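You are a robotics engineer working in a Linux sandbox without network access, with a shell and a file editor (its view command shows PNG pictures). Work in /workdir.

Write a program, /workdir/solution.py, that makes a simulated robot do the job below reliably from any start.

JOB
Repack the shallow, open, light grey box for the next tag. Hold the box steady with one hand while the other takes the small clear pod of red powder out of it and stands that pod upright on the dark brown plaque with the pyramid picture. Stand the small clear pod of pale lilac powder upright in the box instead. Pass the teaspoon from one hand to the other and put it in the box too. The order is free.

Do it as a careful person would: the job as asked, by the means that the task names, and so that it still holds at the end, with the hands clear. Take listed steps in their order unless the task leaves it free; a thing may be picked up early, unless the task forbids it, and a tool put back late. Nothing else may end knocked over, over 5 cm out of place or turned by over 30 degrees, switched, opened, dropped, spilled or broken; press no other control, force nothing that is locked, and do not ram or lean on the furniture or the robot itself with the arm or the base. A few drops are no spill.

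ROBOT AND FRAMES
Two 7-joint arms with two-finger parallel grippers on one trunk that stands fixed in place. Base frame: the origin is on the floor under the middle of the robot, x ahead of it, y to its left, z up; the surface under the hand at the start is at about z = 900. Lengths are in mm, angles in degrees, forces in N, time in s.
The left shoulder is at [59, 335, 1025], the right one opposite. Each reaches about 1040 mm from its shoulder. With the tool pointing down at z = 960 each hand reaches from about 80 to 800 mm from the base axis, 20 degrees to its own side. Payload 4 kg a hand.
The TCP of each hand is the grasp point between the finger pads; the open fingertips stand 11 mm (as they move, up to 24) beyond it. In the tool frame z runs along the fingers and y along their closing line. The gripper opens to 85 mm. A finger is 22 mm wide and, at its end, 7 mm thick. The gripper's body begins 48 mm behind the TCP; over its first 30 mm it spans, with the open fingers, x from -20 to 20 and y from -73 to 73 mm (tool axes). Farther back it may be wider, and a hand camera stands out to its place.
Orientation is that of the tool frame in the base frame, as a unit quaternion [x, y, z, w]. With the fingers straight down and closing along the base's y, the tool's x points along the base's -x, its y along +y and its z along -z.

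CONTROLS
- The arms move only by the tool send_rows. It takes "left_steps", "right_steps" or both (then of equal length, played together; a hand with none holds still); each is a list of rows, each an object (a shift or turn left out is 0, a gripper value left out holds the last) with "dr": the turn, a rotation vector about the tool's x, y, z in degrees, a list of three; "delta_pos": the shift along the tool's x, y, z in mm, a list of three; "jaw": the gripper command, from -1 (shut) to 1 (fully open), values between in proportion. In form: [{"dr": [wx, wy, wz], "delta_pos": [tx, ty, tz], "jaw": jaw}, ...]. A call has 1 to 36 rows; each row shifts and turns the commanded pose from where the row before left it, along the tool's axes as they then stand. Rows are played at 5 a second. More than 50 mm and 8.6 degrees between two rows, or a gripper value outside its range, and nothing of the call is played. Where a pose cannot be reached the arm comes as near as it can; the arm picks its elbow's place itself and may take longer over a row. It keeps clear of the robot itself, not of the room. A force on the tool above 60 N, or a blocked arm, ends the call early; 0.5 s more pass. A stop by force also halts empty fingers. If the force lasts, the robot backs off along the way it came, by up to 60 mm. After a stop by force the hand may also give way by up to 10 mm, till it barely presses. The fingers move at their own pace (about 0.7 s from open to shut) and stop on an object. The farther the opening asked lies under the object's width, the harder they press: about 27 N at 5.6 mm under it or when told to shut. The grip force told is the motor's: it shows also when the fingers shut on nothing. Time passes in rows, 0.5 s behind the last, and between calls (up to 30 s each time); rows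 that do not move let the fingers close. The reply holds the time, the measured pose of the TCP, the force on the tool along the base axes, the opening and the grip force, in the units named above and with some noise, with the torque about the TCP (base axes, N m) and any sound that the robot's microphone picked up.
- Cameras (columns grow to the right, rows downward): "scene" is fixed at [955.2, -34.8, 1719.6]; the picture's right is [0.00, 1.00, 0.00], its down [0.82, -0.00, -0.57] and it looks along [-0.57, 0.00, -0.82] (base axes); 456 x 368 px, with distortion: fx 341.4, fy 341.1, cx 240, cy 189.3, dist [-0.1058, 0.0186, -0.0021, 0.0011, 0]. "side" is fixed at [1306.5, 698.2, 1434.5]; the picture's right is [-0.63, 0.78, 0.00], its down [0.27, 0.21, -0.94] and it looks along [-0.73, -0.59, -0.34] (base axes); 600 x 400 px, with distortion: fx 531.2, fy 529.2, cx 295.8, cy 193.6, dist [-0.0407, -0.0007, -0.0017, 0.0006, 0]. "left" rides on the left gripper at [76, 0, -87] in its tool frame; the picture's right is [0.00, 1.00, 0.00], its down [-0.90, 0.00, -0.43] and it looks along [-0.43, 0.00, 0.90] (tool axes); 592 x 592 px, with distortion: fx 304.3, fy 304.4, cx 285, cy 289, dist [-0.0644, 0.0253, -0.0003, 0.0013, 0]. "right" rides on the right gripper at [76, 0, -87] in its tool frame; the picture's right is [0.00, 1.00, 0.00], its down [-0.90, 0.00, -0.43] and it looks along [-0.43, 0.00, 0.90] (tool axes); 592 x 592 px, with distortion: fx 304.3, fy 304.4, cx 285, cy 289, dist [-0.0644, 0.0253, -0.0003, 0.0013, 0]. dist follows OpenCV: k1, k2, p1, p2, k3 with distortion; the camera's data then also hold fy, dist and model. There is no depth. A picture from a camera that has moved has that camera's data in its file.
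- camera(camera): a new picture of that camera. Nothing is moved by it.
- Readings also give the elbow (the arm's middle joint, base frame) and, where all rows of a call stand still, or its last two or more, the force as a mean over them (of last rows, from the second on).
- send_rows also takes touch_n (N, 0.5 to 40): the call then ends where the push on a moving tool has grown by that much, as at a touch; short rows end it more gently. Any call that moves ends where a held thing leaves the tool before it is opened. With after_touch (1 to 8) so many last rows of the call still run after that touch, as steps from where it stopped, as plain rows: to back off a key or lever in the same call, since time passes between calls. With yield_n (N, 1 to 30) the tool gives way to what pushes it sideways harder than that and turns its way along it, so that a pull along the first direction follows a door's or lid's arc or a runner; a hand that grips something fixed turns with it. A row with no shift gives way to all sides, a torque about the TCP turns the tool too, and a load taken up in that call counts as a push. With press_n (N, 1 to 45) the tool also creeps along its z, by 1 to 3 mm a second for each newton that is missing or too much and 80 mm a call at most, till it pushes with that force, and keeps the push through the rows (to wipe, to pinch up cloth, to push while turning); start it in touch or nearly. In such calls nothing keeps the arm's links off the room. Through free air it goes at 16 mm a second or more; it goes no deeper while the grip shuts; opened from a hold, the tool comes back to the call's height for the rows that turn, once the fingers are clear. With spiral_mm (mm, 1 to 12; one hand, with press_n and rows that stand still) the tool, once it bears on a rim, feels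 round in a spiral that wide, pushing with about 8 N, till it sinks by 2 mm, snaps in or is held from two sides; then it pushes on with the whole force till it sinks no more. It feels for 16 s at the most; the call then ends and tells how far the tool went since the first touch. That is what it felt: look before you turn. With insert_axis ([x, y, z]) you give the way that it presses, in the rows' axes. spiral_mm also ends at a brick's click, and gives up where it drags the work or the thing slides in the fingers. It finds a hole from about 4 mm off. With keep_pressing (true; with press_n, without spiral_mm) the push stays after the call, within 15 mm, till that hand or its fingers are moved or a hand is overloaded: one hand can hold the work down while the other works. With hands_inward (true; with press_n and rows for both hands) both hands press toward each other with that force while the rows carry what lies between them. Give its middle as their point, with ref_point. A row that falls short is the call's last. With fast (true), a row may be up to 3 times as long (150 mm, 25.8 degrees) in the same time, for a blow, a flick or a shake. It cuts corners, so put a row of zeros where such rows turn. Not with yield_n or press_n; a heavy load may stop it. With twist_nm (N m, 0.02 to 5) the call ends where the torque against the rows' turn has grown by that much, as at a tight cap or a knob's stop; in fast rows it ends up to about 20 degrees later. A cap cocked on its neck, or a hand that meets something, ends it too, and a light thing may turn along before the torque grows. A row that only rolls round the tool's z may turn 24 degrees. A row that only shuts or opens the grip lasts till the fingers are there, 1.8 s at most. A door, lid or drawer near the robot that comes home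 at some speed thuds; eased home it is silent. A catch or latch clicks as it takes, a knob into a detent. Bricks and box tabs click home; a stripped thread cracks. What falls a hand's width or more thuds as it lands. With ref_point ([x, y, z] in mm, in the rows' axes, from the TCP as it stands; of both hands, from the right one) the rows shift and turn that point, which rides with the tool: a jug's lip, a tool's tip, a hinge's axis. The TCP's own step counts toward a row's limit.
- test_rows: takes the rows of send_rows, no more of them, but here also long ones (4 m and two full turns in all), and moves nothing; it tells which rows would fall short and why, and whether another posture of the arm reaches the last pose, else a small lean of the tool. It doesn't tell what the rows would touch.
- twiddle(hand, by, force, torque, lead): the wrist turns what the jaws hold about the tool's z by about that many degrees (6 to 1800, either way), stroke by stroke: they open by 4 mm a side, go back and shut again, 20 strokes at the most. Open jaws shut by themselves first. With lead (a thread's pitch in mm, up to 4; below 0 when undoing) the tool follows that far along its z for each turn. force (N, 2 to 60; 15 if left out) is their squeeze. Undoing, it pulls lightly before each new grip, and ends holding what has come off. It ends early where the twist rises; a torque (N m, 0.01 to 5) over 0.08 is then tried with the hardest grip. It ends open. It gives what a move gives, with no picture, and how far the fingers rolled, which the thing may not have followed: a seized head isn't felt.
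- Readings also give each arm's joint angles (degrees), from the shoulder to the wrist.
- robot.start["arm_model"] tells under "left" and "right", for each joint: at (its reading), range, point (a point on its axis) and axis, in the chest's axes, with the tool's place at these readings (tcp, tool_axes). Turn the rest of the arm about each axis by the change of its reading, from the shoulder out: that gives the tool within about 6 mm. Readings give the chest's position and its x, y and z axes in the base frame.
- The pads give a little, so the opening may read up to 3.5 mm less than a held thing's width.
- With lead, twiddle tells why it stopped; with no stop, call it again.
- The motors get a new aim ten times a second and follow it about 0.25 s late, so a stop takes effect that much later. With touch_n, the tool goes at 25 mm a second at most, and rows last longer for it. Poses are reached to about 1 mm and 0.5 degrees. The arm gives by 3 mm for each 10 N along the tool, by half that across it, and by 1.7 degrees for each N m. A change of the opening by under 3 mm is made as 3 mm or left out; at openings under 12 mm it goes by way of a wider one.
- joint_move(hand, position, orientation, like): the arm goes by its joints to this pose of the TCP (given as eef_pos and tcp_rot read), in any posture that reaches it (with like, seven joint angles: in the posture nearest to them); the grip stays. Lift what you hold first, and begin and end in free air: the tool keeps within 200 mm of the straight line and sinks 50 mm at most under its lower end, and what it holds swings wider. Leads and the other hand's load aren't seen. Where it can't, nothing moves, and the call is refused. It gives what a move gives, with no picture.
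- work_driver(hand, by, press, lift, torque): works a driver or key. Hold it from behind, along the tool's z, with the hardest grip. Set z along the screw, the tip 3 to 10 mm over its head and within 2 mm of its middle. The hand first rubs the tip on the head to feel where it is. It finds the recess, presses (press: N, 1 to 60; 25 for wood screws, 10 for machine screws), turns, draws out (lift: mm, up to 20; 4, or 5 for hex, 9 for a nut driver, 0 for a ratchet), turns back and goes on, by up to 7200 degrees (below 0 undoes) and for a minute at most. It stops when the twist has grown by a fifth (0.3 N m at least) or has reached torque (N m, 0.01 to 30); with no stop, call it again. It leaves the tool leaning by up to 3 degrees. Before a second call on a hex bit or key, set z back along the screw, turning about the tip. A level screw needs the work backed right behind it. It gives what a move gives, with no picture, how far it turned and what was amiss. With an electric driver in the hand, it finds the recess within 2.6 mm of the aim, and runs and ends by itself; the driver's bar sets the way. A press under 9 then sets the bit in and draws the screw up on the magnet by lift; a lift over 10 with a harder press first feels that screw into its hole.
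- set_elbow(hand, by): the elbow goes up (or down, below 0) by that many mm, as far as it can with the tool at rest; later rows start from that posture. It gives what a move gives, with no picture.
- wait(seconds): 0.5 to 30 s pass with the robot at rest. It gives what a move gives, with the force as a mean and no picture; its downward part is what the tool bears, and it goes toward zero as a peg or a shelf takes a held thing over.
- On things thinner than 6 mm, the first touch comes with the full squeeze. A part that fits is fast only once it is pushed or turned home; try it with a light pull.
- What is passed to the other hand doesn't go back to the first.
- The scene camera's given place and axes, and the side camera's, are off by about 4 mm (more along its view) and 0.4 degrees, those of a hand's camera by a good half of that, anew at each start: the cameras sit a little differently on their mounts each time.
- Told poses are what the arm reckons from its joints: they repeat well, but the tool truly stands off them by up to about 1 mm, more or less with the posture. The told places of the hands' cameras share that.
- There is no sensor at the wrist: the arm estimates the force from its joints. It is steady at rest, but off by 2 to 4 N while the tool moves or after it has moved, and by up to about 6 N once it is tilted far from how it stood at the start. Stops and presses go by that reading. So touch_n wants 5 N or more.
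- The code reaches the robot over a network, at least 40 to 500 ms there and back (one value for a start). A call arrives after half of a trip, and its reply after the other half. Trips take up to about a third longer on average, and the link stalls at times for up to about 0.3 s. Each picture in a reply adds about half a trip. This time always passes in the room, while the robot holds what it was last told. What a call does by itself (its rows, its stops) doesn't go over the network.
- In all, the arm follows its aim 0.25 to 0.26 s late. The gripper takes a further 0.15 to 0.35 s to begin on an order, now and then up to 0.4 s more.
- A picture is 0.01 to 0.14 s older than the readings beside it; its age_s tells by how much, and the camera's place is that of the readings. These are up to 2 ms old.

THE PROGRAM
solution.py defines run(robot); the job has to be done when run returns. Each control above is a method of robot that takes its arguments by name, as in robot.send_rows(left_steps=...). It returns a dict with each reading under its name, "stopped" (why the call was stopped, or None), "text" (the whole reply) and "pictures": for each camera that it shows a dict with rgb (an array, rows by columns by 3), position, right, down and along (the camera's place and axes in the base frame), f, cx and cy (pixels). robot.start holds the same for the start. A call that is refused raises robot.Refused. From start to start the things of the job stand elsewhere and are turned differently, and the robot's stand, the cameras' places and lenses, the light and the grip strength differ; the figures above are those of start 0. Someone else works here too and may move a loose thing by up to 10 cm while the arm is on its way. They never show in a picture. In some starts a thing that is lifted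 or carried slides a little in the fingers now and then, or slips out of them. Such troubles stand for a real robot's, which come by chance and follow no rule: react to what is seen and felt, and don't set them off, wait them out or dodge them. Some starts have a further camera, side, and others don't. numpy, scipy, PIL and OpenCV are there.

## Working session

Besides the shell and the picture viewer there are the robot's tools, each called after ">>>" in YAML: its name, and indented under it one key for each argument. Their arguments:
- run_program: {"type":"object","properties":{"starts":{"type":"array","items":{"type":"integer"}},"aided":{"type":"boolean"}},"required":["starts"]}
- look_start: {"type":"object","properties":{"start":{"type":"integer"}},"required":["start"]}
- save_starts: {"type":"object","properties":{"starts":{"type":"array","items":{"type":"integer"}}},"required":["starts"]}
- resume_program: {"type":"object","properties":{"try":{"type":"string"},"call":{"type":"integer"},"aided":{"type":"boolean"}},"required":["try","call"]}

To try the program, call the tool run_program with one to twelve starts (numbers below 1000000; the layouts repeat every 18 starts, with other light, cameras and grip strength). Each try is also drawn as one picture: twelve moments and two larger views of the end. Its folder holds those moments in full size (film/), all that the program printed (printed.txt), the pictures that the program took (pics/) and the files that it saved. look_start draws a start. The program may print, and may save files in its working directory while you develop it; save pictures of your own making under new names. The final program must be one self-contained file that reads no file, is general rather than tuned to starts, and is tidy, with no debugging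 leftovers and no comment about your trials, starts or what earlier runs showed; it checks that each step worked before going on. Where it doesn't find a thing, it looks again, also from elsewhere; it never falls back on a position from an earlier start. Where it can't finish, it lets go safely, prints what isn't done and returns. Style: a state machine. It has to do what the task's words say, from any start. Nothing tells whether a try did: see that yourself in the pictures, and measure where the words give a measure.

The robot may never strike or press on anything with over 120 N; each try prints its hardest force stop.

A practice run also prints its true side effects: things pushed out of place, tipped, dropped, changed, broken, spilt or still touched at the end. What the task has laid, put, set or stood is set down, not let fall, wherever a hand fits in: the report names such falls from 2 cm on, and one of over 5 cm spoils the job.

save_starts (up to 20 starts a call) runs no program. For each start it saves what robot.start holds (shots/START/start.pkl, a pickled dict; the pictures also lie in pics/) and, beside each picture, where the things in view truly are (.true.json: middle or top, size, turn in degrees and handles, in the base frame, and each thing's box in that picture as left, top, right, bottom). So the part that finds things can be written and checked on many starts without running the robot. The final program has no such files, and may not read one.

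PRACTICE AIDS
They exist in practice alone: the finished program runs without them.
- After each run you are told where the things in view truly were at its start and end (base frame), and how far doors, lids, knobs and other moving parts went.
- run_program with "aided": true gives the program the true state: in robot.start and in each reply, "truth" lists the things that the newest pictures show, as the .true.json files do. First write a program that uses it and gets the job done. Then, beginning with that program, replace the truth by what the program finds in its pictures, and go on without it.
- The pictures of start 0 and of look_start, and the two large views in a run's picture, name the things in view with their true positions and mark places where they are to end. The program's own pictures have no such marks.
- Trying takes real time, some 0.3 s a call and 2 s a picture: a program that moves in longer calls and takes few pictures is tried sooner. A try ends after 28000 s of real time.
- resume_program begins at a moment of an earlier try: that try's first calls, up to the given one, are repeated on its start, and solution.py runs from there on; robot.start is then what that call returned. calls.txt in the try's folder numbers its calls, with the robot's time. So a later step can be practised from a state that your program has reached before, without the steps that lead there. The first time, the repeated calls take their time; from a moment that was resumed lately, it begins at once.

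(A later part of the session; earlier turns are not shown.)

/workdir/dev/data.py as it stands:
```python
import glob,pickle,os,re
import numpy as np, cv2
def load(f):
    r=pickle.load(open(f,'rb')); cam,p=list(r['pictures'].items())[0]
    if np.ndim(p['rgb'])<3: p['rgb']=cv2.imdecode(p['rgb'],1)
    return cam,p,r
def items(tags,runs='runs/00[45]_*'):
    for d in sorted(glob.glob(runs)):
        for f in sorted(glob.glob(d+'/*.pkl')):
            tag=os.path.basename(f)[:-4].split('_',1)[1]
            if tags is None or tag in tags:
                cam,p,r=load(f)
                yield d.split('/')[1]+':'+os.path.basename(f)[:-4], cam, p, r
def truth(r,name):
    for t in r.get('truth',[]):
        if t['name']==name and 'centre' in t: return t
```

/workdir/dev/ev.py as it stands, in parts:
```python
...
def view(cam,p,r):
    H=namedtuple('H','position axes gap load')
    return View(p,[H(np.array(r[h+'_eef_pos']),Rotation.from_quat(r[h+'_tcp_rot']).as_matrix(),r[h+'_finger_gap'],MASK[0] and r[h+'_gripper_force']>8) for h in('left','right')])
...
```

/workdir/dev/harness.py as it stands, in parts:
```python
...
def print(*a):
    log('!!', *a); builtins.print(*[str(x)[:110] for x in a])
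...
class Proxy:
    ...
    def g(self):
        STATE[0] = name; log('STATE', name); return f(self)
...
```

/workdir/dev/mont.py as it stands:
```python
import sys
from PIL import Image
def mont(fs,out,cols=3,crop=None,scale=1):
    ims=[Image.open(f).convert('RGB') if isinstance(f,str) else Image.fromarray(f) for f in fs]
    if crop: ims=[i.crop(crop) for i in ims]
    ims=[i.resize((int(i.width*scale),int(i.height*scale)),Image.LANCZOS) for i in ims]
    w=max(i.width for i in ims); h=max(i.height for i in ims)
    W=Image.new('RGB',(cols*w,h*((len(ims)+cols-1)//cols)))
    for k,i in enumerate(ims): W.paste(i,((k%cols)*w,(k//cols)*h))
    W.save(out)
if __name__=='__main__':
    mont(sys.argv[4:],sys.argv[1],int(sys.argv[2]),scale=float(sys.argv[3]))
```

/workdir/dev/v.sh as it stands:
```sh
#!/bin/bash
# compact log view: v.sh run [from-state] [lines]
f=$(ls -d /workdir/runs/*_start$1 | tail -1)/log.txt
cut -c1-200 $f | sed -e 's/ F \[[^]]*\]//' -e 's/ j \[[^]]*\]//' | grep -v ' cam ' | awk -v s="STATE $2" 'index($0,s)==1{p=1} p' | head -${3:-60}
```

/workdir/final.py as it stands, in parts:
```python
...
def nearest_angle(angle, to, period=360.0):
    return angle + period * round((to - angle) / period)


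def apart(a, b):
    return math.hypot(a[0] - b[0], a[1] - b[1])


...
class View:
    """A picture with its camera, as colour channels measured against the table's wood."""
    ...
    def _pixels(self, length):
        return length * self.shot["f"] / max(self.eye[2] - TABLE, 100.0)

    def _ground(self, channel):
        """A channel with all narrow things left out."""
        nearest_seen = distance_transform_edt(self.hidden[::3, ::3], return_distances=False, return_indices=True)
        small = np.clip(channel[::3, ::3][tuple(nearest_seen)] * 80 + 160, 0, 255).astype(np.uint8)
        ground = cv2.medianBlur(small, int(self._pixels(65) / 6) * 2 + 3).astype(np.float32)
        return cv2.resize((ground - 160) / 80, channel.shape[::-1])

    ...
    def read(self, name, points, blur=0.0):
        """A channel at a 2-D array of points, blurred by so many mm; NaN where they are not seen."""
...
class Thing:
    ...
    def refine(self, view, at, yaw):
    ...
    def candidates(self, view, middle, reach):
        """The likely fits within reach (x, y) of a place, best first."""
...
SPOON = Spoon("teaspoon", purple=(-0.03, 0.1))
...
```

>>> run_program:
  starts: [90,91,92,96,100,101]
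  aided: true

```text
start 90: the program ran to its end; ended at 240 s after 139 calls; force stops 0; side effects: none; picture: runs/010_start90/film.png
truly, at the start (base frame, mm): powder tray middle [400.0, -110.0, 911.0], turned -90.0 degrees; red powder jar middle [400.0, -80.0, 918.0], turned -90.0 degrees; rust plaque middle [446.0, 126.0, 907.0], turned -11.0 degrees; lilac powder jar middle [765.0, 42.0, 914.0], turned 160.0 degrees; powder tray top [400.0, -110.0, 904.0], turned -90.0 degrees; teaspoon middle [528.0, -95.0, 907.0], turned 85.0 degrees; red powder lid middle [400.0, -80.0, 929.0], turned -90.0 degrees; long board middle [625.0, -180.0, 903.0], turned -90.0 degrees; heat tool switch middle [600.0, -425.0, 961.0], slid to 0.0 (shut 0.0, open 12.0); heat tool middle [565.0, -425.0, 928.0], turned -90.0 degrees; gear stencil middle [588.0, 118.0, 901.0], its own corners [[567.0, 245.0, 902.0], [547.0, -4.0, 900.0], [609.0, -9.0, 901.0], [629.0, 240.0, 902.0]], 100% lying open; wave stencil middle [619.0, 4.0, 900.0], its own corners [[601.0, 60.0, 901.0], [597.0, -50.0, 900.0], [637.0, -51.0, 900.0], [641.0, 59.0, 901.0]], 100% lying open; remedy word stamp middle [720.0, -168.0, 912.0], turned -103.0 degrees; cream mount board middle [745.0, -295.0, 901.0], turned -86.0 degrees; blue art tile middle [688.0, 7.0, 902.0], turned -105.0 degrees; curious word stamp middle [770.0, -150.0, 912.0], turned -81.0 degrees
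truly, at the end (base frame, mm): powder tray middle [400.0, -111.0, 911.0], turned -90.0 degrees; red powder jar middle [446.0, 126.0, 928.0], turned -90.0 degrees; rust plaque middle [446.0, 126.0, 907.0], turned -11.0 degrees; lilac powder jar middle [421.0, -129.0, 918.0], turned 159.0 degrees; powder tray top [400.0, -111.0, 904.0], turned -90.0 degrees; teaspoon middle [374.0, -112.0, 911.0], turned -91.0 degrees; heat tool switch middle [600.0, -425.0, 961.0], slid to 0.0 (shut 0.0, open 12.0); heat tool middle [565.0, -425.0, 928.0], turned -90.0 degrees; wooden rubbing stick middle [595.0, 493.0, 902.0], turned -142.0 degrees; lilac powder lid middle [421.0, -129.0, 929.0], turned 159.0 degrees; red powder lid middle [446.0, 126.0, 939.0], turned -90.0 degrees; frosted table mat middle [690.0, 441.0, 901.0], turned -90.0 degrees; brown craft sheet middle [692.0, 439.0, 901.0], its own corners [[543.0, 639.0, 901.0], [542.0, 239.0, 901.0], [841.0, 238.0, 901.0], [842.0, 638.0, 901.0]], 100% lying open; long board middle [625.0, -180.0, 903.0], turned -90.0 degrees; rub-on transfer sheet middle [546.0, 689.0, 901.0], its own corners [[424.0, 729.0, 900.0], [468.0, 587.0, 901.0], [668.0, 649.0, 902.0], [625.0, 790.0, 900.0]], 100% lying open; gear stencil middle [588.0, 118.0, 901.0], its own corners [[567.0, 245.0, 902.0], [547.0, -4.0, 900.0], [609.0, -9.0, 901.0], [629.0, 240.0, 902.0]], 100% lying open
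truly, parts that move: heat tool switch slides from 0 (shut) to 12 (open) mm: 0 at the start, 0 to 0 on the way, 0 at the end
TAKE_SPOON: stopped in row 4 (right hand): the held thing left the tool; the commanded pose is now the measure
PASS_SPOON: injected: the held thing left the tool
REST_SPOON: stopped in row 7 (right hand): the held thing left the tool; the commanded pose is now the measure

start 91: the program ran to its end; ended at 203 s after 133 calls; force stops 0; side effects: none; picture: runs/010_start91/film.png
truly, at the start (base frame, mm): powder tray middle [450.0, -110.0, 911.0], turned -90.0 degrees; red powder jar middle [450.0, -80.0, 918.0], turned -90.0 degrees; rust plaque middle [479.0, 121.0, 907.0], turned -102.0 degrees; lilac powder jar middle [815.0, 42.0, 914.0], turned 160.0 degrees; powder tray top [450.0, -110.0, 904.0], turned -90.0 degrees; teaspoon middle [539.0, -299.0, 907.0], turned -68.0 degrees; red powder lid middle [450.0, -80.0, 929.0], turned -90.0 degrees; gear stencil middle [638.0, 118.0, 901.0], its own corners [[617.0, 245.0, 902.0], [597.0, -4.0, 900.0], [659.0, -9.0, 901.0], [679.0, 240.0, 902.0]], 100% lying open; long board middle [675.0, -180.0, 903.0], turned -90.0 degrees; wave stencil middle [669.0, 4.0, 900.0], its own corners [[651.0, 60.0, 901.0], [647.0, -50.0, 900.0], [687.0, -51.0, 900.0], [691.0, 59.0, 901.0]], 100% lying open; heat tool middle [615.0, -425.0, 928.0], turned -90.0 degrees; heat tool switch middle [650.0, -425.0, 961.0], slid to 0.0 (shut 0.0, open 12.0); word stencil middle [734.0, 146.0, 901.0], its own corners [[642.0, 229.0, 901.0], [649.0, 57.0, 900.0], [826.0, 64.0, 900.0], [820.0, 236.0, 901.0]], 100% lying open; blue art tile middle [738.0, 7.0, 902.0], turned -105.0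 degrees; remedy word stamp middle [770.0, -168.0, 912.0], turned -103.0 degrees; lilac powder lid middle [815.0, 42.0, 925.0], turned 160.0 degrees
truly, at the end (base frame, mm): powder tray middle [449.0, -110.0, 911.0], turned -90.0 degrees; red powder jar middle [480.0, 120.0, 928.0], turned -89.0 degrees; rust plaque middle [479.0, 121.0, 907.0], turned -102.0 degrees; lilac powder jar middle [470.0, -133.0, 918.0], turned 160.0 degrees; powder tray top [449.0, -110.0, 904.0], turned -90.0 degrees; teaspoon middle [422.0, -111.0, 911.0], turned -89.0 degrees; heat tool switch middle [650.0, -425.0, 961.0], slid to 0.0 (shut 0.0, open 12.0); heat tool middle [615.0, -425.0, 928.0], turned -90.0 degrees; lilac powder lid middle [470.0, -133.0, 929.0], turned 160.0 degrees; red powder lid middle [480.0, 120.0, 939.0], turned -89.0 degrees; wooden rubbing stick middle [645.0, 492.0, 902.0], turned -142.0 degrees; rub-on transfer sheet middle [596.0, 689.0, 901.0], its own corners [[474.0, 729.0, 900.0], [518.0, 587.0, 901.0], [718.0, 649.0, 902.0], [675.0, 790.0, 900.0]], 100% lying open; frosted table mat middle [740.0, 441.0, 901.0], turned -90.0 degrees; brown craft sheet middle [742.0, 438.0, 901.0], its own corners [[593.0, 639.0, 901.0], [592.0, 239.0, 901.0], [891.0, 238.0, 901.0], [892.0, 638.0, 901.0]], 100% lying open; long board middle [675.0, -180.0, 903.0], turned -90.0 degrees
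truly, parts that move: heat tool switch slides from 0 (shut) to 12 (open) mm: 0 at the start, 0 to 0 on the way, 0 at the end
PASS_SPOON: injected: the held thing left the tool
TAKE_SPOON: the teaspoon is no longer between the fingers

start 92: the program ran to its end; ended at 199 s after 124 calls; force stops 0; side effects: none; picture: runs/010_start92/film.png
truly, at the start (base frame, mm): powder tray middle [450.0, -110.0, 911.0], turned -90.0 degrees; red powder jar middle [450.0, -80.0, 918.0], turned -90.0 degrees; rust plaque middle [498.0, 128.0, 907.0], turned 146.0 degrees; lilac powder jar middle [815.0, 42.0, 914.0], turned 160.0 degrees; powder tray top [450.0, -110.0, 904.0], turned -90.0 degrees; teaspoon middle [547.0, -316.0, 907.0], turned -25.0 degrees; red powder lid middle [450.0, -80.0, 929.0], turned -90.0 degrees; gear stencil middle [638.0, 118.0, 901.0], its own corners [[617.0, 245.0, 902.0], [597.0, -4.0, 900.0], [659.0, -9.0, 901.0], [679.0, 240.0, 902.0]], 100% lying open; wave stencil middle [669.0, 4.0, 900.0], its own corners [[651.0, 60.0, 901.0], [647.0, -50.0, 900.0], [687.0, -51.0, 900.0], [691.0, 59.0, 901.0]], 100% lying open; long board middle [675.0, -180.0, 903.0], turned -90.0 degrees
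truly, at the end (base frame, mm): powder tray middle [449.0, -108.0, 911.0], turned -89.0 degrees; red powder jar middle [501.0, 129.0, 928.0], turned -90.0 degrees; rust plaque middle [498.0, 128.0, 907.0], turned 146.0 degrees; lilac powder jar middle [471.0, -123.0, 918.0], turned 161.0 degrees; powder tray top [449.0, -108.0, 904.0], turned -89.0 degrees; teaspoon middle [421.0, -107.0, 911.0], turned -89.0 degrees; heat tool switch middle [650.0, -425.0, 961.0], slid to 0.0 (shut 0.0, open 12.0); heat tool middle [615.0, -425.0, 928.0], turned -90.0 degrees; red powder lid middle [501.0, 129.0, 939.0], turned -90.0 degrees; lilac powder lid middle [471.0, -123.0, 929.0], turned 161.0 degrees; wooden rubbing stick middle [645.0, 492.0, 902.0], turned -142.0 degrees; rub-on transfer sheet middle [596.0, 689.0, 901.0], its own corners [[474.0, 729.0, 900.0], [518.0, 587.0, 901.0], [718.0, 649.0, 902.0], [675.0, 790.0, 900.0]], 100% lying open; frosted table mat middle [740.0, 441.0, 901.0], turned -90.0 degrees; brown craft sheet middle [742.0, 438.0, 901.0], its own corners [[593.0, 639.0, 901.0], [592.0, 239.0, 901.0], [891.0, 238.0, 901.0], [892.0, 638.0, 901.0]], 100% lying open; long board middle [675.0, -180.0, 903.0], turned -90.0 degrees
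truly, parts that move: heat tool switch slides from 0 (shut) to 12 (open) mm: 0 at the start, 0 to 0 on the way, 0 at the end
PASS_SPOON: injected: the held thing left the tool

start 96: the program ran to its end; ended at 235 s after 146 calls; force stops 0; side effects: none; picture: runs/010_start96/film.png
truly, at the start (base frame, mm): powder tray middle [500.0, -110.0, 911.0], turned -90.0 degrees; red powder jar middle [500.0, -80.0, 918.0], turned -90.0 degrees; rust plaque middle [515.0, 218.0, 907.0], turned 168.0 degrees; lilac powder jar middle [865.0, 42.0, 914.0], turned 160.0 degrees; powder tray top [500.0, -110.0, 904.0], turned -90.0 degrees; teaspoon middle [533.0, -292.0, 907.0], turned -20.0 degrees; red powder lid middle [500.0, -80.0, 929.0], turned -90.0 degrees; gear stencil middle [688.0, 118.0, 901.0], its own corners [[667.0, 245.0, 902.0], [647.0, -4.0, 900.0], [709.0, -9.0, 901.0], [729.0, 240.0, 902.0]], 100% lying open
truly, at the end (base frame, mm): powder tray middle [502.0, -105.0, 911.0], turned -89.0 degrees; red powder jar middle [515.0, 217.0, 928.0], turned -90.0 degrees; rust plaque middle [515.0, 218.0, 907.0], turned 168.0 degrees; lilac powder jar middle [524.0, -129.0, 918.0], turned 159.0 degrees; powder tray top [502.0, -105.0, 904.0], turned -89.0 degrees; teaspoon middle [474.0, -104.0, 911.0], turned -89.0 degrees; red powder lid middle [515.0, 217.0, 939.0], turned -90.0 degrees; heat tool middle [665.0, -425.0, 928.0], turned -90.0 degrees; heat tool switch middle [700.0, -425.0, 961.0], slid to 0.0 (shut 0.0, open 12.0); lilac powder lid middle [524.0, -129.0, 929.0], turned 159.0 degrees; wooden rubbing stick middle [695.0, 492.0, 902.0], turned -142.0 degrees
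truly, parts that move: heat tool switch slides from 0 (shut) to 12 (open) mm: 0 at the start, 0 to 0 on the way, 0 at the end
PASS_SPOON: injected: the held thing left the tool
TAKE_SPOON: the fingers met something over the teaspoon
TAKE_SPOON: the fingers met something over the teaspoon
TAKE_SPOON: the fingers met something over the teaspoon

start 100: the program ran to its end; ended at 203 s after 123 calls; force stops 0; side effects: none; picture: runs/010_start100/film.png
truly, at the start (base frame, mm): powder tray middle [400.0, -110.0, 911.0], turned -90.0 degrees; red powder jar middle [400.0, -80.0, 918.0], turned -90.0 degrees; rust plaque middle [403.0, 189.0, 907.0], turned -71.0 degrees; lilac powder jar middle [765.0, 42.0, 914.0], turned 160.0 degrees; powder tray top [400.0, -110.0, 904.0], turned -90.0 degrees; teaspoon middle [533.0, -289.0, 907.0], turned -110.0 degrees; red powder lid middle [400.0, -80.0, 929.0], turned -90.0 degrees; gear stencil middle [588.0, 118.0, 901.0], its own corners [[567.0, 245.0, 902.0], [547.0, -4.0, 900.0], [609.0, -9.0, 901.0], [629.0, 240.0, 902.0]], 100% lying open; long board middle [625.0, -180.0, 903.0], turned -90.0 degrees; wave stencil middle [619.0, 4.0, 900.0], its own corners [[601.0, 60.0, 901.0], [597.0, -50.0, 900.0], [637.0, -51.0, 900.0], [641.0, 59.0, 901.0]], 100% lying open; heat tool switch middle [600.0, -425.0, 961.0], slid to 0.0 (shut 0.0, open 12.0); heat tool middle [565.0, -425.0, 928.0], turned -90.0 degrees; word stencil middle [684.0, 146.0, 901.0], its own corners [[592.0, 229.0, 901.0], [599.0, 57.0, 900.0], [776.0, 64.0, 900.0], [770.0, 236.0, 901.0]], 100% lying open
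truly, at the end (base frame, mm): powder tray middle [401.0, -110.0, 911.0], turned -91.0 degrees; red powder jar middle [404.0, 188.0, 928.0], turned -90.0 degrees; rust plaque middle [403.0, 189.0, 907.0], turned -71.0 degrees; lilac powder jar middle [423.0, -130.0, 918.0], turned 160.0 degrees; powder tray top [401.0, -110.0, 904.0], turned -91.0 degrees; teaspoon middle [374.0, -108.0, 911.0], turned -90.0 degrees; heat tool switch middle [600.0, -425.0, 961.0], slid to 0.0 (shut 0.0, open 12.0); heat tool middle [565.0, -425.0, 928.0], turned -90.0 degrees; red powder lid middle [404.0, 188.0, 939.0], turned -90.0 degrees; wooden rubbing stick middle [595.0, 492.0, 902.0], turned -142.0 degrees; lilac powder lid middle [423.0, -130.0, 929.0], turned 160.0 degrees; frosted table mat middle [690.0, 441.0, 901.0], turned -90.0 degrees; brown craft sheet middle [692.0, 438.0, 901.0], its own corners [[543.0, 639.0, 901.0], [542.0, 239.0, 901.0], [841.0, 238.0, 901.0], [842.0, 638.0, 901.0]], 100% lying open; long board middle [625.0, -180.0, 903.0], turned -90.0 degrees; rub-on transfer sheet middle [546.0, 689.0, 901.0], its own corners [[424.0, 729.0, 900.0], [468.0, 587.0, 901.0], [668.0, 649.0, 902.0], [625.0, 790.0, 900.0]], 100% lying open; gear stencil middle [588.0, 118.0, 901.0], its own corners [[567.0, 245.0, 902.0], [547.0, -4.0, 900.0], [609.0, -9.0, 901.0], [629.0, 240.0, 902.0]], 100% lying open
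truly, parts that move: heat tool switch slides from 0 (shut) to 12 (open) mm: 0 at the start, 0 to 0 on the way, 0 at the end
PASS_SPOON: injected: the held thing left the tool

start 101: the program ran to its end; ended at 234 s after 137 calls; force stops 0; side effects: teaspoon was let fall 4 cm into its place; picture: runs/010_start101/film.png
truly, at the start (base frame, mm): powder tray middle [450.0, -110.0, 911.0], turned -90.0 degrees; red powder jar middle [450.0, -80.0, 918.0], turned -90.0 degrees; rust plaque middle [456.0, 305.0, 907.0], turned 18.0 degrees; lilac powder jar middle [815.0, 42.0, 914.0], turned 160.0 degrees; powder tray top [450.0, -110.0, 904.0], turned -90.0 degrees; teaspoon middle [497.0, -289.0, 907.0], turned -36.0 degrees; red powder lid middle [450.0, -80.0, 929.0], turned -90.0 degrees; gear stencil middle [638.0, 118.0, 901.0], its own corners [[617.0, 245.0, 902.0], [597.0, -4.0, 900.0], [659.0, -9.0, 901.0], [679.0, 240.0, 902.0]], 100% lying open; wave stencil middle [669.0, 4.0, 900.0], its own corners [[651.0, 60.0, 901.0], [647.0, -50.0, 900.0], [687.0, -51.0, 900.0], [691.0, 59.0, 901.0]], 100% lying open
truly, at the end (base frame, mm): powder tray middle [448.0, -114.0, 911.0], turned -89.0 degrees; red powder jar middle [456.0, 304.0, 928.0], turned -91.0 degrees; rust plaque middle [456.0, 305.0, 907.0], turned 18.0 degrees; lilac powder jar middle [471.0, -133.0, 918.0], turned 161.0 degrees; powder tray top [448.0, -114.0, 904.0], turned -89.0 degrees; teaspoon middle [430.0, -104.0, 911.0], turned -113.0 degrees; red powder lid middle [456.0, 304.0, 939.0], turned -91.0 degrees; heat tool switch middle [650.0, -425.0, 961.0], slid to 0.0 (shut 0.0, open 12.0); heat tool middle [615.0, -425.0, 928.0], turned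 -90.0 degrees; lilac powder lid middle [471.0, -133.0, 929.0], turned 161.0 degrees; wooden rubbing stick middle [645.0, 492.0, 902.0], turned -142.0 degrees; rub-on transfer sheet middle [596.0, 689.0, 901.0], its own corners [[474.0, 729.0, 900.0], [518.0, 587.0, 901.0], [718.0, 649.0, 902.0], [675.0, 790.0, 900.0]], 100% lying open; frosted table mat middle [740.0, 441.0, 901.0], turned -90.0 degrees; brown craft sheet middle [742.0, 438.0, 901.0], its own corners [[593.0, 639.0, 901.0], [592.0, 239.0, 901.0], [891.0, 238.0, 901.0], [892.0, 638.0, 901.0]], 100% lying open; long board middle [675.0, -180.0, 903.0], turned -90.0 degrees
truly, parts that move: heat tool switch slides from 0 (shut) to 12 (open) mm: 0 at the start, 0 to 0 on the way, 0 at the end
LAY_SPOON: injected: the held thing left the tool
The teaspoon is not in its place.
RETAKE_SPOON: the teaspoon was not found
RETAKE_SPOON: the teaspoon was not found
Not done: pass the teaspoon over and put it in the box.
```

```bash
cd /workdir && f() { sed -e 's/, 9[01][04].0\]/]/g' -e 's/send_ //' -e 's/  */ /g' | cut -c1-150; }; echo 101; dev/v.sh 101 lay_spoon 34 | f; echo 96; dev/v.sh 96 pass_spoon 56 | f | grep -v 'see pod' | grep -v ' l n=1 '
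```

```text
101
STATE lay_spoon
 INJECTED DROP left
 55 t94 l n=1 [436.6, -62.0, 961.0] gap 0.0 
!! LAY_SPOON: injected: the held thing left the tool
 56 t95 l n=2 [435.9, -36.4, 1000.0] gap 0.0 
STATE carry_spoon
STATE check_spoon
 57 t96 r n=1 [380.0, -400.1, 1160.0] gap 85.1 
 58 t99 l n=12 [366.3, -114.6, 1030.7] gap 85.1 
 T teaspoon [430.0, -104.0, 911.0] yaw -113.0 tilt 18
 see teaspoon [([425.5, -102.3], -113.3, 0.65)]
 60 t101 l n=1 [364.7, -102.7, 1029.9] gap 85.1 
 see teaspoon [([425.9, -101.3], -114.0, 0.66)]
 62 t102 l n=1 [387.0, -116.1, 1029.2] gap 85.1 
 see box [([444.4, -111.9], 1.1, 0.95), ([448.4, -112.7], 8.1, 0.55), ([444.6, -120.9], 0.4, 0.5)]
!! The teaspoon is not in its place.
STATE retake_spoon
 64 t105 l n=9 [424.0, -107.2, 999.7] gap 85.1 
 see teaspoon []
 66 t108 l n=9 [365.1, -101.6, 1160.3] gap 85.1 
 see teaspoon [([426.7, -101.7], -113.4, 0.64)]
 68 t113 l n=9 [424.7, -106.7, 1000.2] gap 85.1 
 see teaspoon []
 70 t117 l n=9 [329.5, 230.3, 1161.2] gap 85.1 
 see teaspoon []
 72 t122 l n=10 [739.9, 109.5, 1154.1] gap 85.1 
 73 t122 l n=1 [739.6, 109.6, 1160.5] gap 85.1 
 see teaspoon []
 75 t127 l n=8 [459.9, -59.3, 1157.8] gap 85.1 
 see teaspoon []
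 77 t132 l n=11 [601.5, 378.0, 1160.6] gap 85.1 
 78 t134 l n=1 [600.7, 381.2, 1159.7] gap 85.1 
 see teaspoon []
 see teaspoon [([943.3, -100.5], 11.7, 0.52)]
96
STATE pass_spoon
 INJECTED DROP right
 45 t86 r n=1 [498.6, -181.0, 972.0] gap 0.0 
!! PASS_SPOON: injected: the held thing left the tool
 46 t87 r n=2 [498.4, -181.2, 999.8] gap 0.0 
STATE pass_spoon
STATE take_spoon
 48 t90 r n=1 [481.6, -164.0, 1000.4] gap 85.3 
 T teaspoon [486.0, -209.0, 919.0] yaw -31.0 tilt 17
 see teaspoon [([483.6, -207.4], -29.2, 0.79)]
 50 t92 r n=2 [487.2, -213.6, 1000.4] gap 85.3 
 see teaspoon [([485.2, -209.8], -30.6, 0.76)]
 52 t95 r n=1 [488.7, -216.4, 998.9] gap 20.5 
 53 t96 r n=1 [488.4, -216.5, 963.9] gap 20.5 
 54 t98 r n=8 touch [488.8, -216.1, 944.1] gap 20.5 STOP stopped in row 7 (right hand): the force on the tool changed by as much as was asked; 
 55 t99 r n=4 touch [488.3, -216.4, 939.6] gap 20.5 STOP stopped in row 3 (right hand): the force on the tool changed by as much as was asked;
 56 t100 r n=3 touch [488.6, -216.2, 939.5] gap 20.5 STOP stopped in row 2 (right hand): the force on the tool changed by as much as was asked
!! TAKE_SPOON: the fingers met something over the teaspoon
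 57 t102 r n=3 [487.7, -216.6, 1000.0] gap 20.5 
STATE take_spoon
 58 t104 r n=1 [487.8, -216.6, 999.7] gap 85.3 
 T powder tray [500.0, -109.0, 911.0] yaw -89.0 tilt 0
 see teaspoon [([484.7, -208.6], -31.6, 0.74)]
 60 t106 r n=1 [488.2, -215.1, 999.8] gap 20.2 
 61 t107 r n=1 [487.3, -215.4, 963.1] gap 20.2 
 62 t109 r n=8 touch [487.1, -215.0, 939.7] gap 20.2 STOP stopped in row 7 (right hand): the force on the tool changed by as much as was asked
 63 t111 r n=3 touch [487.5, -214.9, 939.7] gap 20.2 STOP stopped in row 3 (right hand): the force on the tool changed by as much as was asked
!! TAKE_SPOON: the fingers met something over the teaspoon
 64 t112 r n=3 [487.0, -215.2, 1000.4] gap 20.2 
STATE take_spoon
 65 t114 r n=1 [487.2, -215.2, 1000.0] gap 85.3 
 see teaspoon [([483.4, -206.8], -32.2, 0.68)]
 67 t116 r n=1 [487.0, -213.0, 1000.0] gap 20.2 
 68 t117 r n=1 [485.5, -213.8, 963.1] gap 20.2 
 69 t120 r n=8 touch [486.3, -213.1, 945.4] gap 20.2 STOP stopped in row 6 (right hand): the force on the tool changed by as much as was asked
 70 t121 r n=4 touch [486.2, -213.5, 943.7] gap 20.2 STOP stopped in row 3 (right hand): the force on the tool changed by as much as was asked
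!! TAKE_SPOON: the fingers met something over the teaspoon
 71 t122 r n=3 [486.3, -214.1, 1001.2] gap 20.2 
STATE take_spoon
 72 t124 r n=1 [486.6, -213.2, 999.0] gap 85.3 
 T powder tray [502.0, -107.0, 911.0] yaw -89.0 tilt 0
 T teaspoon [487.0, -207.0, 919.0] yaw -32.0 tilt 17
 see teaspoon [([484.4, -207.8], -33.0, 0.6)]
 74 t126 r n=1 [487.2, -214.3, 1000.5] gap 20.2 
 75 t127 r n=1 [487.3, -214.4, 963.3] gap 20.2 
 76 t130 r n=8 touch [487.7, -214.6, 926.4] gap 20.2 
 78 t132 r n=1 [487.5, -213.9, 926.8] gap 6.1 
STATE rest_spoon
 79 t133 r n=4 [486.8, -214.2, 973.2] gap 6.1 
 80 t135 r n=4 [485.4, -252.9, 972.7] gap 6.1 
 81 t136 r n=2 [486.0, -252.2, 956.3] gap 6.1 
 82 t139 r n=12 touch [485.8, -252.4, 926.8] gap 6.1 
 83 t141 r n=1 [485.9, -252.4, 926.9] gap 24.1 
 84 t142 r n=3 [485.6, -252.5, 1000.0] gap 24.1 
STATE take_spoon
```

```bash
cd /workdir && python3 - <<'E'
import sys; sys.path.insert(0,'dev')
from ev import *
from mont import mont
ims=[]
for n,cam,p,r in list(items(['retake_spoon'],'runs/010_start101'))[:1]+list(items(['take_spoon'],'runs/010_start96'))[4:5]+list(items(['take_spoon'],'runs/010_start91'))[5:6]:
    t=truth(r,'teaspoon'); v=view(cam,p,r); at=np.array(t['centre'][:2]+[904.])
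    print(n,t['centre'],t['yaw'],t['tilt'],SPOON.refine(v,at,t['yaw']))
    ims+= [p['rgb'],(np.where(v.hidden,0.3,v.channels['steel'])*255).astype('uint8')]
mont(ims[::2]+ims[1::2],'pics/m1.png',3,scale=0.7)
E
f() { sed -e 's/, 9[01][04].0\]/]/g' -e 's/send_ //' -e 's/  */ /g' | cut -c1-150; }; dev/v.sh 91 pass_spoon 30 | f | grep -v 'see pod' | grep -E 'T |see|!!'; for s in 90 92 100; do dev/v.sh $s pass_spoon 12 | f | grep -E 'T |see teasp'; done
```

```text
010_start101:019_retake_spoon [430.0, -104.0, 911.0] -113.0 18 Found(at=array([ 426.912, -104.8  ,  904.   ]), yaw=-115.568, score=0.43598694205284116)
010_start96:015_take_spoon [486.0, -209.0, 919.0] -31.0 17 Found(at=array([ 485.44  , -209.9792,  904.    ]), yaw=-31.0, score=0.7665954113006592)
010_start91:016_take_spoon [461.0, -217.0, 919.0] -75.0 16 Found(at=array([ 458.2 , -222.12,  904.  ]), yaw=-70.2, score=0.5209250952485653)
!! PASS_SPOON: injected: the held thing left the tool
 T teaspoon [461.0, -217.0, 919.0] yaw -75.0 tilt 16
 see teaspoon [([459.7, -219.8], -73.9, 0.82), ([481.5, -308.0], 102.5, 0.66), ([501.3, -302.0], 127.2, 0.64)]
 see teaspoon [([460.7, -217.6], -77.3, 0.74)]
!! TAKE_SPOON: the teaspoon is no longer between the fingers
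 see teaspoon [([460.7, -217.7], -77.3, 0.77)]
 T teaspoon [433.0, -117.0, 911.0] yaw 89.0 tilt 13
 see teaspoon [([431.6, -115.6], 88.9, 0.71)]
 T teaspoon [469.0, -183.0, 922.0] yaw -75.0 tilt 18
 see teaspoon [([468.0, -177.8], -75.7, 0.82)]
 T teaspoon [407.0, -118.0, 911.0] yaw -103.0 tilt 18
 see teaspoon [([406.4, -118.6], -103.2, 0.74)]
 see teaspoon [([406.3, -119.9], -102.8, 0.81)]
```

View /workdir/pics/m1.png

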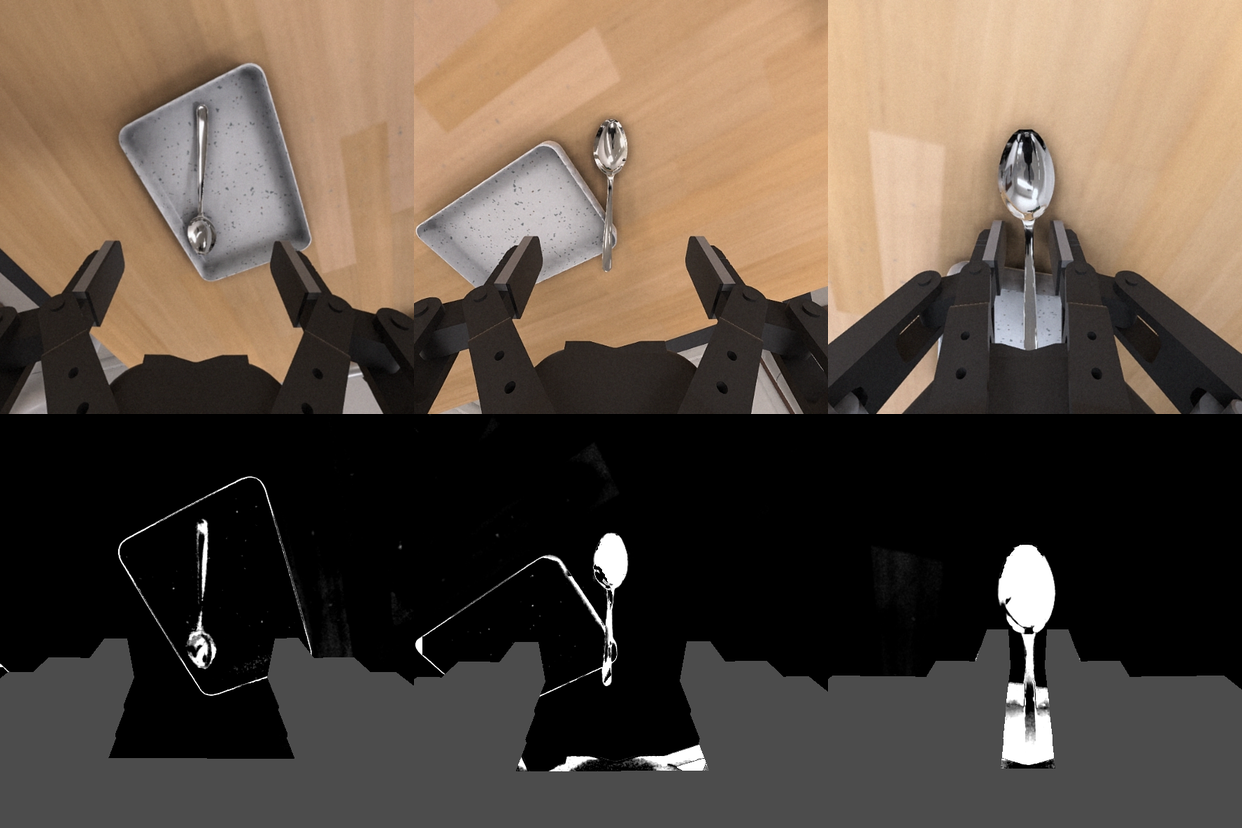

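```bash
cd /workdir && cat > dev/steel.py <<'E'
import sys; sys.path.insert(0,'dev')
import ev
from ev import *
from mont import mont
def _steel(self, warm, light):
    ground = self._ground(warm)
    coldest = cv2.erode(ground, np.ones((int(self._pixels(26)) | 1,) * 2, np.uint8))
    plastic = (coldest < -0.38) & ((ground < -0.38) | (warm < coldest + 0.08))
    on_wood = np.maximum((ground - warm) / 0.2, np.abs(light - self._ground(light)) / 0.3) - 0.2
    small=np.clip(light*80+160,0,255).astype(np.uint8)
    near=(cv2.medianBlur(small,int(self._pixels(P['s']))|1).astype(np.float32)-160)/80
    on_plastic = np.maximum((warm - coldest) / 0.08 - 0.4, (np.abs(light-near)-P['a'])/P['b'])
    return np.clip(np.where(plastic, on_plastic, on_wood), 0, 1) * np.clip(-warm / 0.2 - 0.3, 0, 1)
P=dict(s=20,a=9,b=0.2)
D=[]
for n,cam,p,r in list(items(['check_spoon','retake_spoon'],'runs/0*_*'))+list(items(['take_spoon'],'runs/010_*')):
    t=truth(r,'teaspoon')
    if not t or r[cam+'_eef_pos'][2]>1050 if cam!='scene' else True: continue
    b=truth(r,'powder tray')
    if b and apart(b['centre'],t['centre'])<125: D.append((n,cam,p,r,t))
def go():
    S=[];R=[];E=[]
    for n,cam,p,r,t in D:
        v=view(cam,p,r); at=np.array(t['centre'][:2]+[904.])
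        F=SPOON.candidates(v,at+[1.3,2.1,0],90); g=[f for f in F if apart(f.at,at)<15 and abs(nearest_angle(f.yaw-t['yaw'],0))<15]; b=[f for f in F if f not in g] if 0 else [f for f in F if apart(f.at,at)>=25 or abs(nearest_angle(f.yaw-t['yaw'],0))>=15]
        S.append(g[0].score if g else 0); R.append(b[0].score if b else 0); E.append(apart(g[0].at,at) if g else 0)
    S=np.array(S);R=np.array(R)
    print(P,len(S),'low',np.sort(S)[:6].round(2),'med',np.median(S).round(2),'margin',np.sort(S-R)[:4].round(2),'err',np.mean(E).round(1))
View._steel=_steel
for upd in ({},dict(a=0.1,b=0.2),dict(a=0.06,b=0.12),dict(s=14),dict(s=28),dict(s=20,a=0.15,b=0.15)):
    P.update(upd); go()
E
python3 dev/steel.py
```

```text
{'s': 20, 'a': 9, 'b': 0.2} 81 low [0.   0.   0.42 0.42 0.43 0.44] med 0.71 margin [-0.61 -0.55  0.01  0.04] err 3.1
{'s': 20, 'a': 0.1, 'b': 0.2} 81 low [0.   0.52 0.52 0.53 0.53 0.6 ] med 0.73 margin [-0.53  0.01  0.06  0.06] err 3.1
{'s': 20, 'a': 0.06, 'b': 0.12} 81 low [0.   0.48 0.48 0.48 0.49 0.53] med 0.66 margin [-0.55 -0.04 -0.02 -0.02] err 3.2
{'s': 14, 'a': 0.06, 'b': 0.12} 81 low [0.   0.   0.56 0.57 0.58 0.58] med 0.72 margin [-0.55 -0.52  0.03  0.06] err 2.9
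{'s': 28, 'a': 0.06, 'b': 0.12} 81 low [0.35 0.43 0.44 0.46 0.46 0.47] med 0.56 margin [-0.15 -0.12 -0.12 -0.11] err 3.8
{'s': 20, 'a': 0.15, 'b': 0.15} 81 low [0.54 0.55 0.56 0.56 0.56 0.62] med 0.76 margin [0.   0.03 0.05 0.06] err 3.2
```

```bash
cd /workdir && python3 - <<'E'
s=open('dev/steel.py').read()
s=s.replace("for upd in ({},dict(a=0.1,b=0.2),dict(a=0.06,b=0.12),dict(s=14),dict(s=28),dict(s=20,a=0.15,b=0.15)):","for upd in (dict(s=20,a=0.15,b=0.1),dict(s=20,a=0.2,b=0.1),dict(s=16,a=0.15,b=0.1),dict(s=16,a=0.12,b=0.08),dict(s=24,a=0.2,b=0.1),dict(s=16,a=0.2,b=0.1)):")
s=s.replace("'err',np.mean(E).round(1))","'err',np.mean(E).round(1),[D[i][0][9:15] for i in np.argsort(S-R)[:4]])")
open('dev/steel.py','w').write(s)
E
python3 dev/steel.py
```

```text
{'s': 20, 'a': 0.15, 'b': 0.1} 81 low [0.53 0.54 0.54 0.55 0.57 0.61] med 0.75 margin [-0.    0.06  0.06  0.06] err 3.0 ['92:016', '90:019', '90:017', '91:018']
{'s': 20, 'a': 0.2, 'b': 0.1} 81 low [0.56 0.56 0.56 0.57 0.59 0.62] med 0.77 margin [0.01 0.04 0.06 0.06] err 3.3 ['92:016', '90:019', '90:017', '91:018']
{'s': 16, 'a': 0.15, 'b': 0.1} 81 low [0.57 0.57 0.58 0.59 0.6  0.61] med 0.77 margin [-0.    0.06  0.06  0.08] err 3.1 ['92:016', '90:019', '91:018', '90:018']
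{'s': 16, 'a': 0.12, 'b': 0.08} 81 low [0.   0.57 0.58 0.59 0.59 0.6 ] med 0.75 margin [-0.56 -0.01  0.    0.06] err 3.1 ['90:017', '92:016', '100:01', '91:018']
{'s': 24, 'a': 0.2, 'b': 0.1} 81 low [0.55 0.56 0.56 0.57 0.59 0.61] med 0.73 margin [-0.    0.03  0.06  0.07] err 3.2 ['92:016', '90:019', '91:018', '90:017']
{'s': 16, 'a': 0.2, 'b': 0.1} 81 low [0.57 0.58 0.6  0.61 0.61 0.64] med 0.79 margin [-0.01  0.04  0.06  0.09] err 3.2 ['92:016', '90:019', '91:018', '90:018']
```

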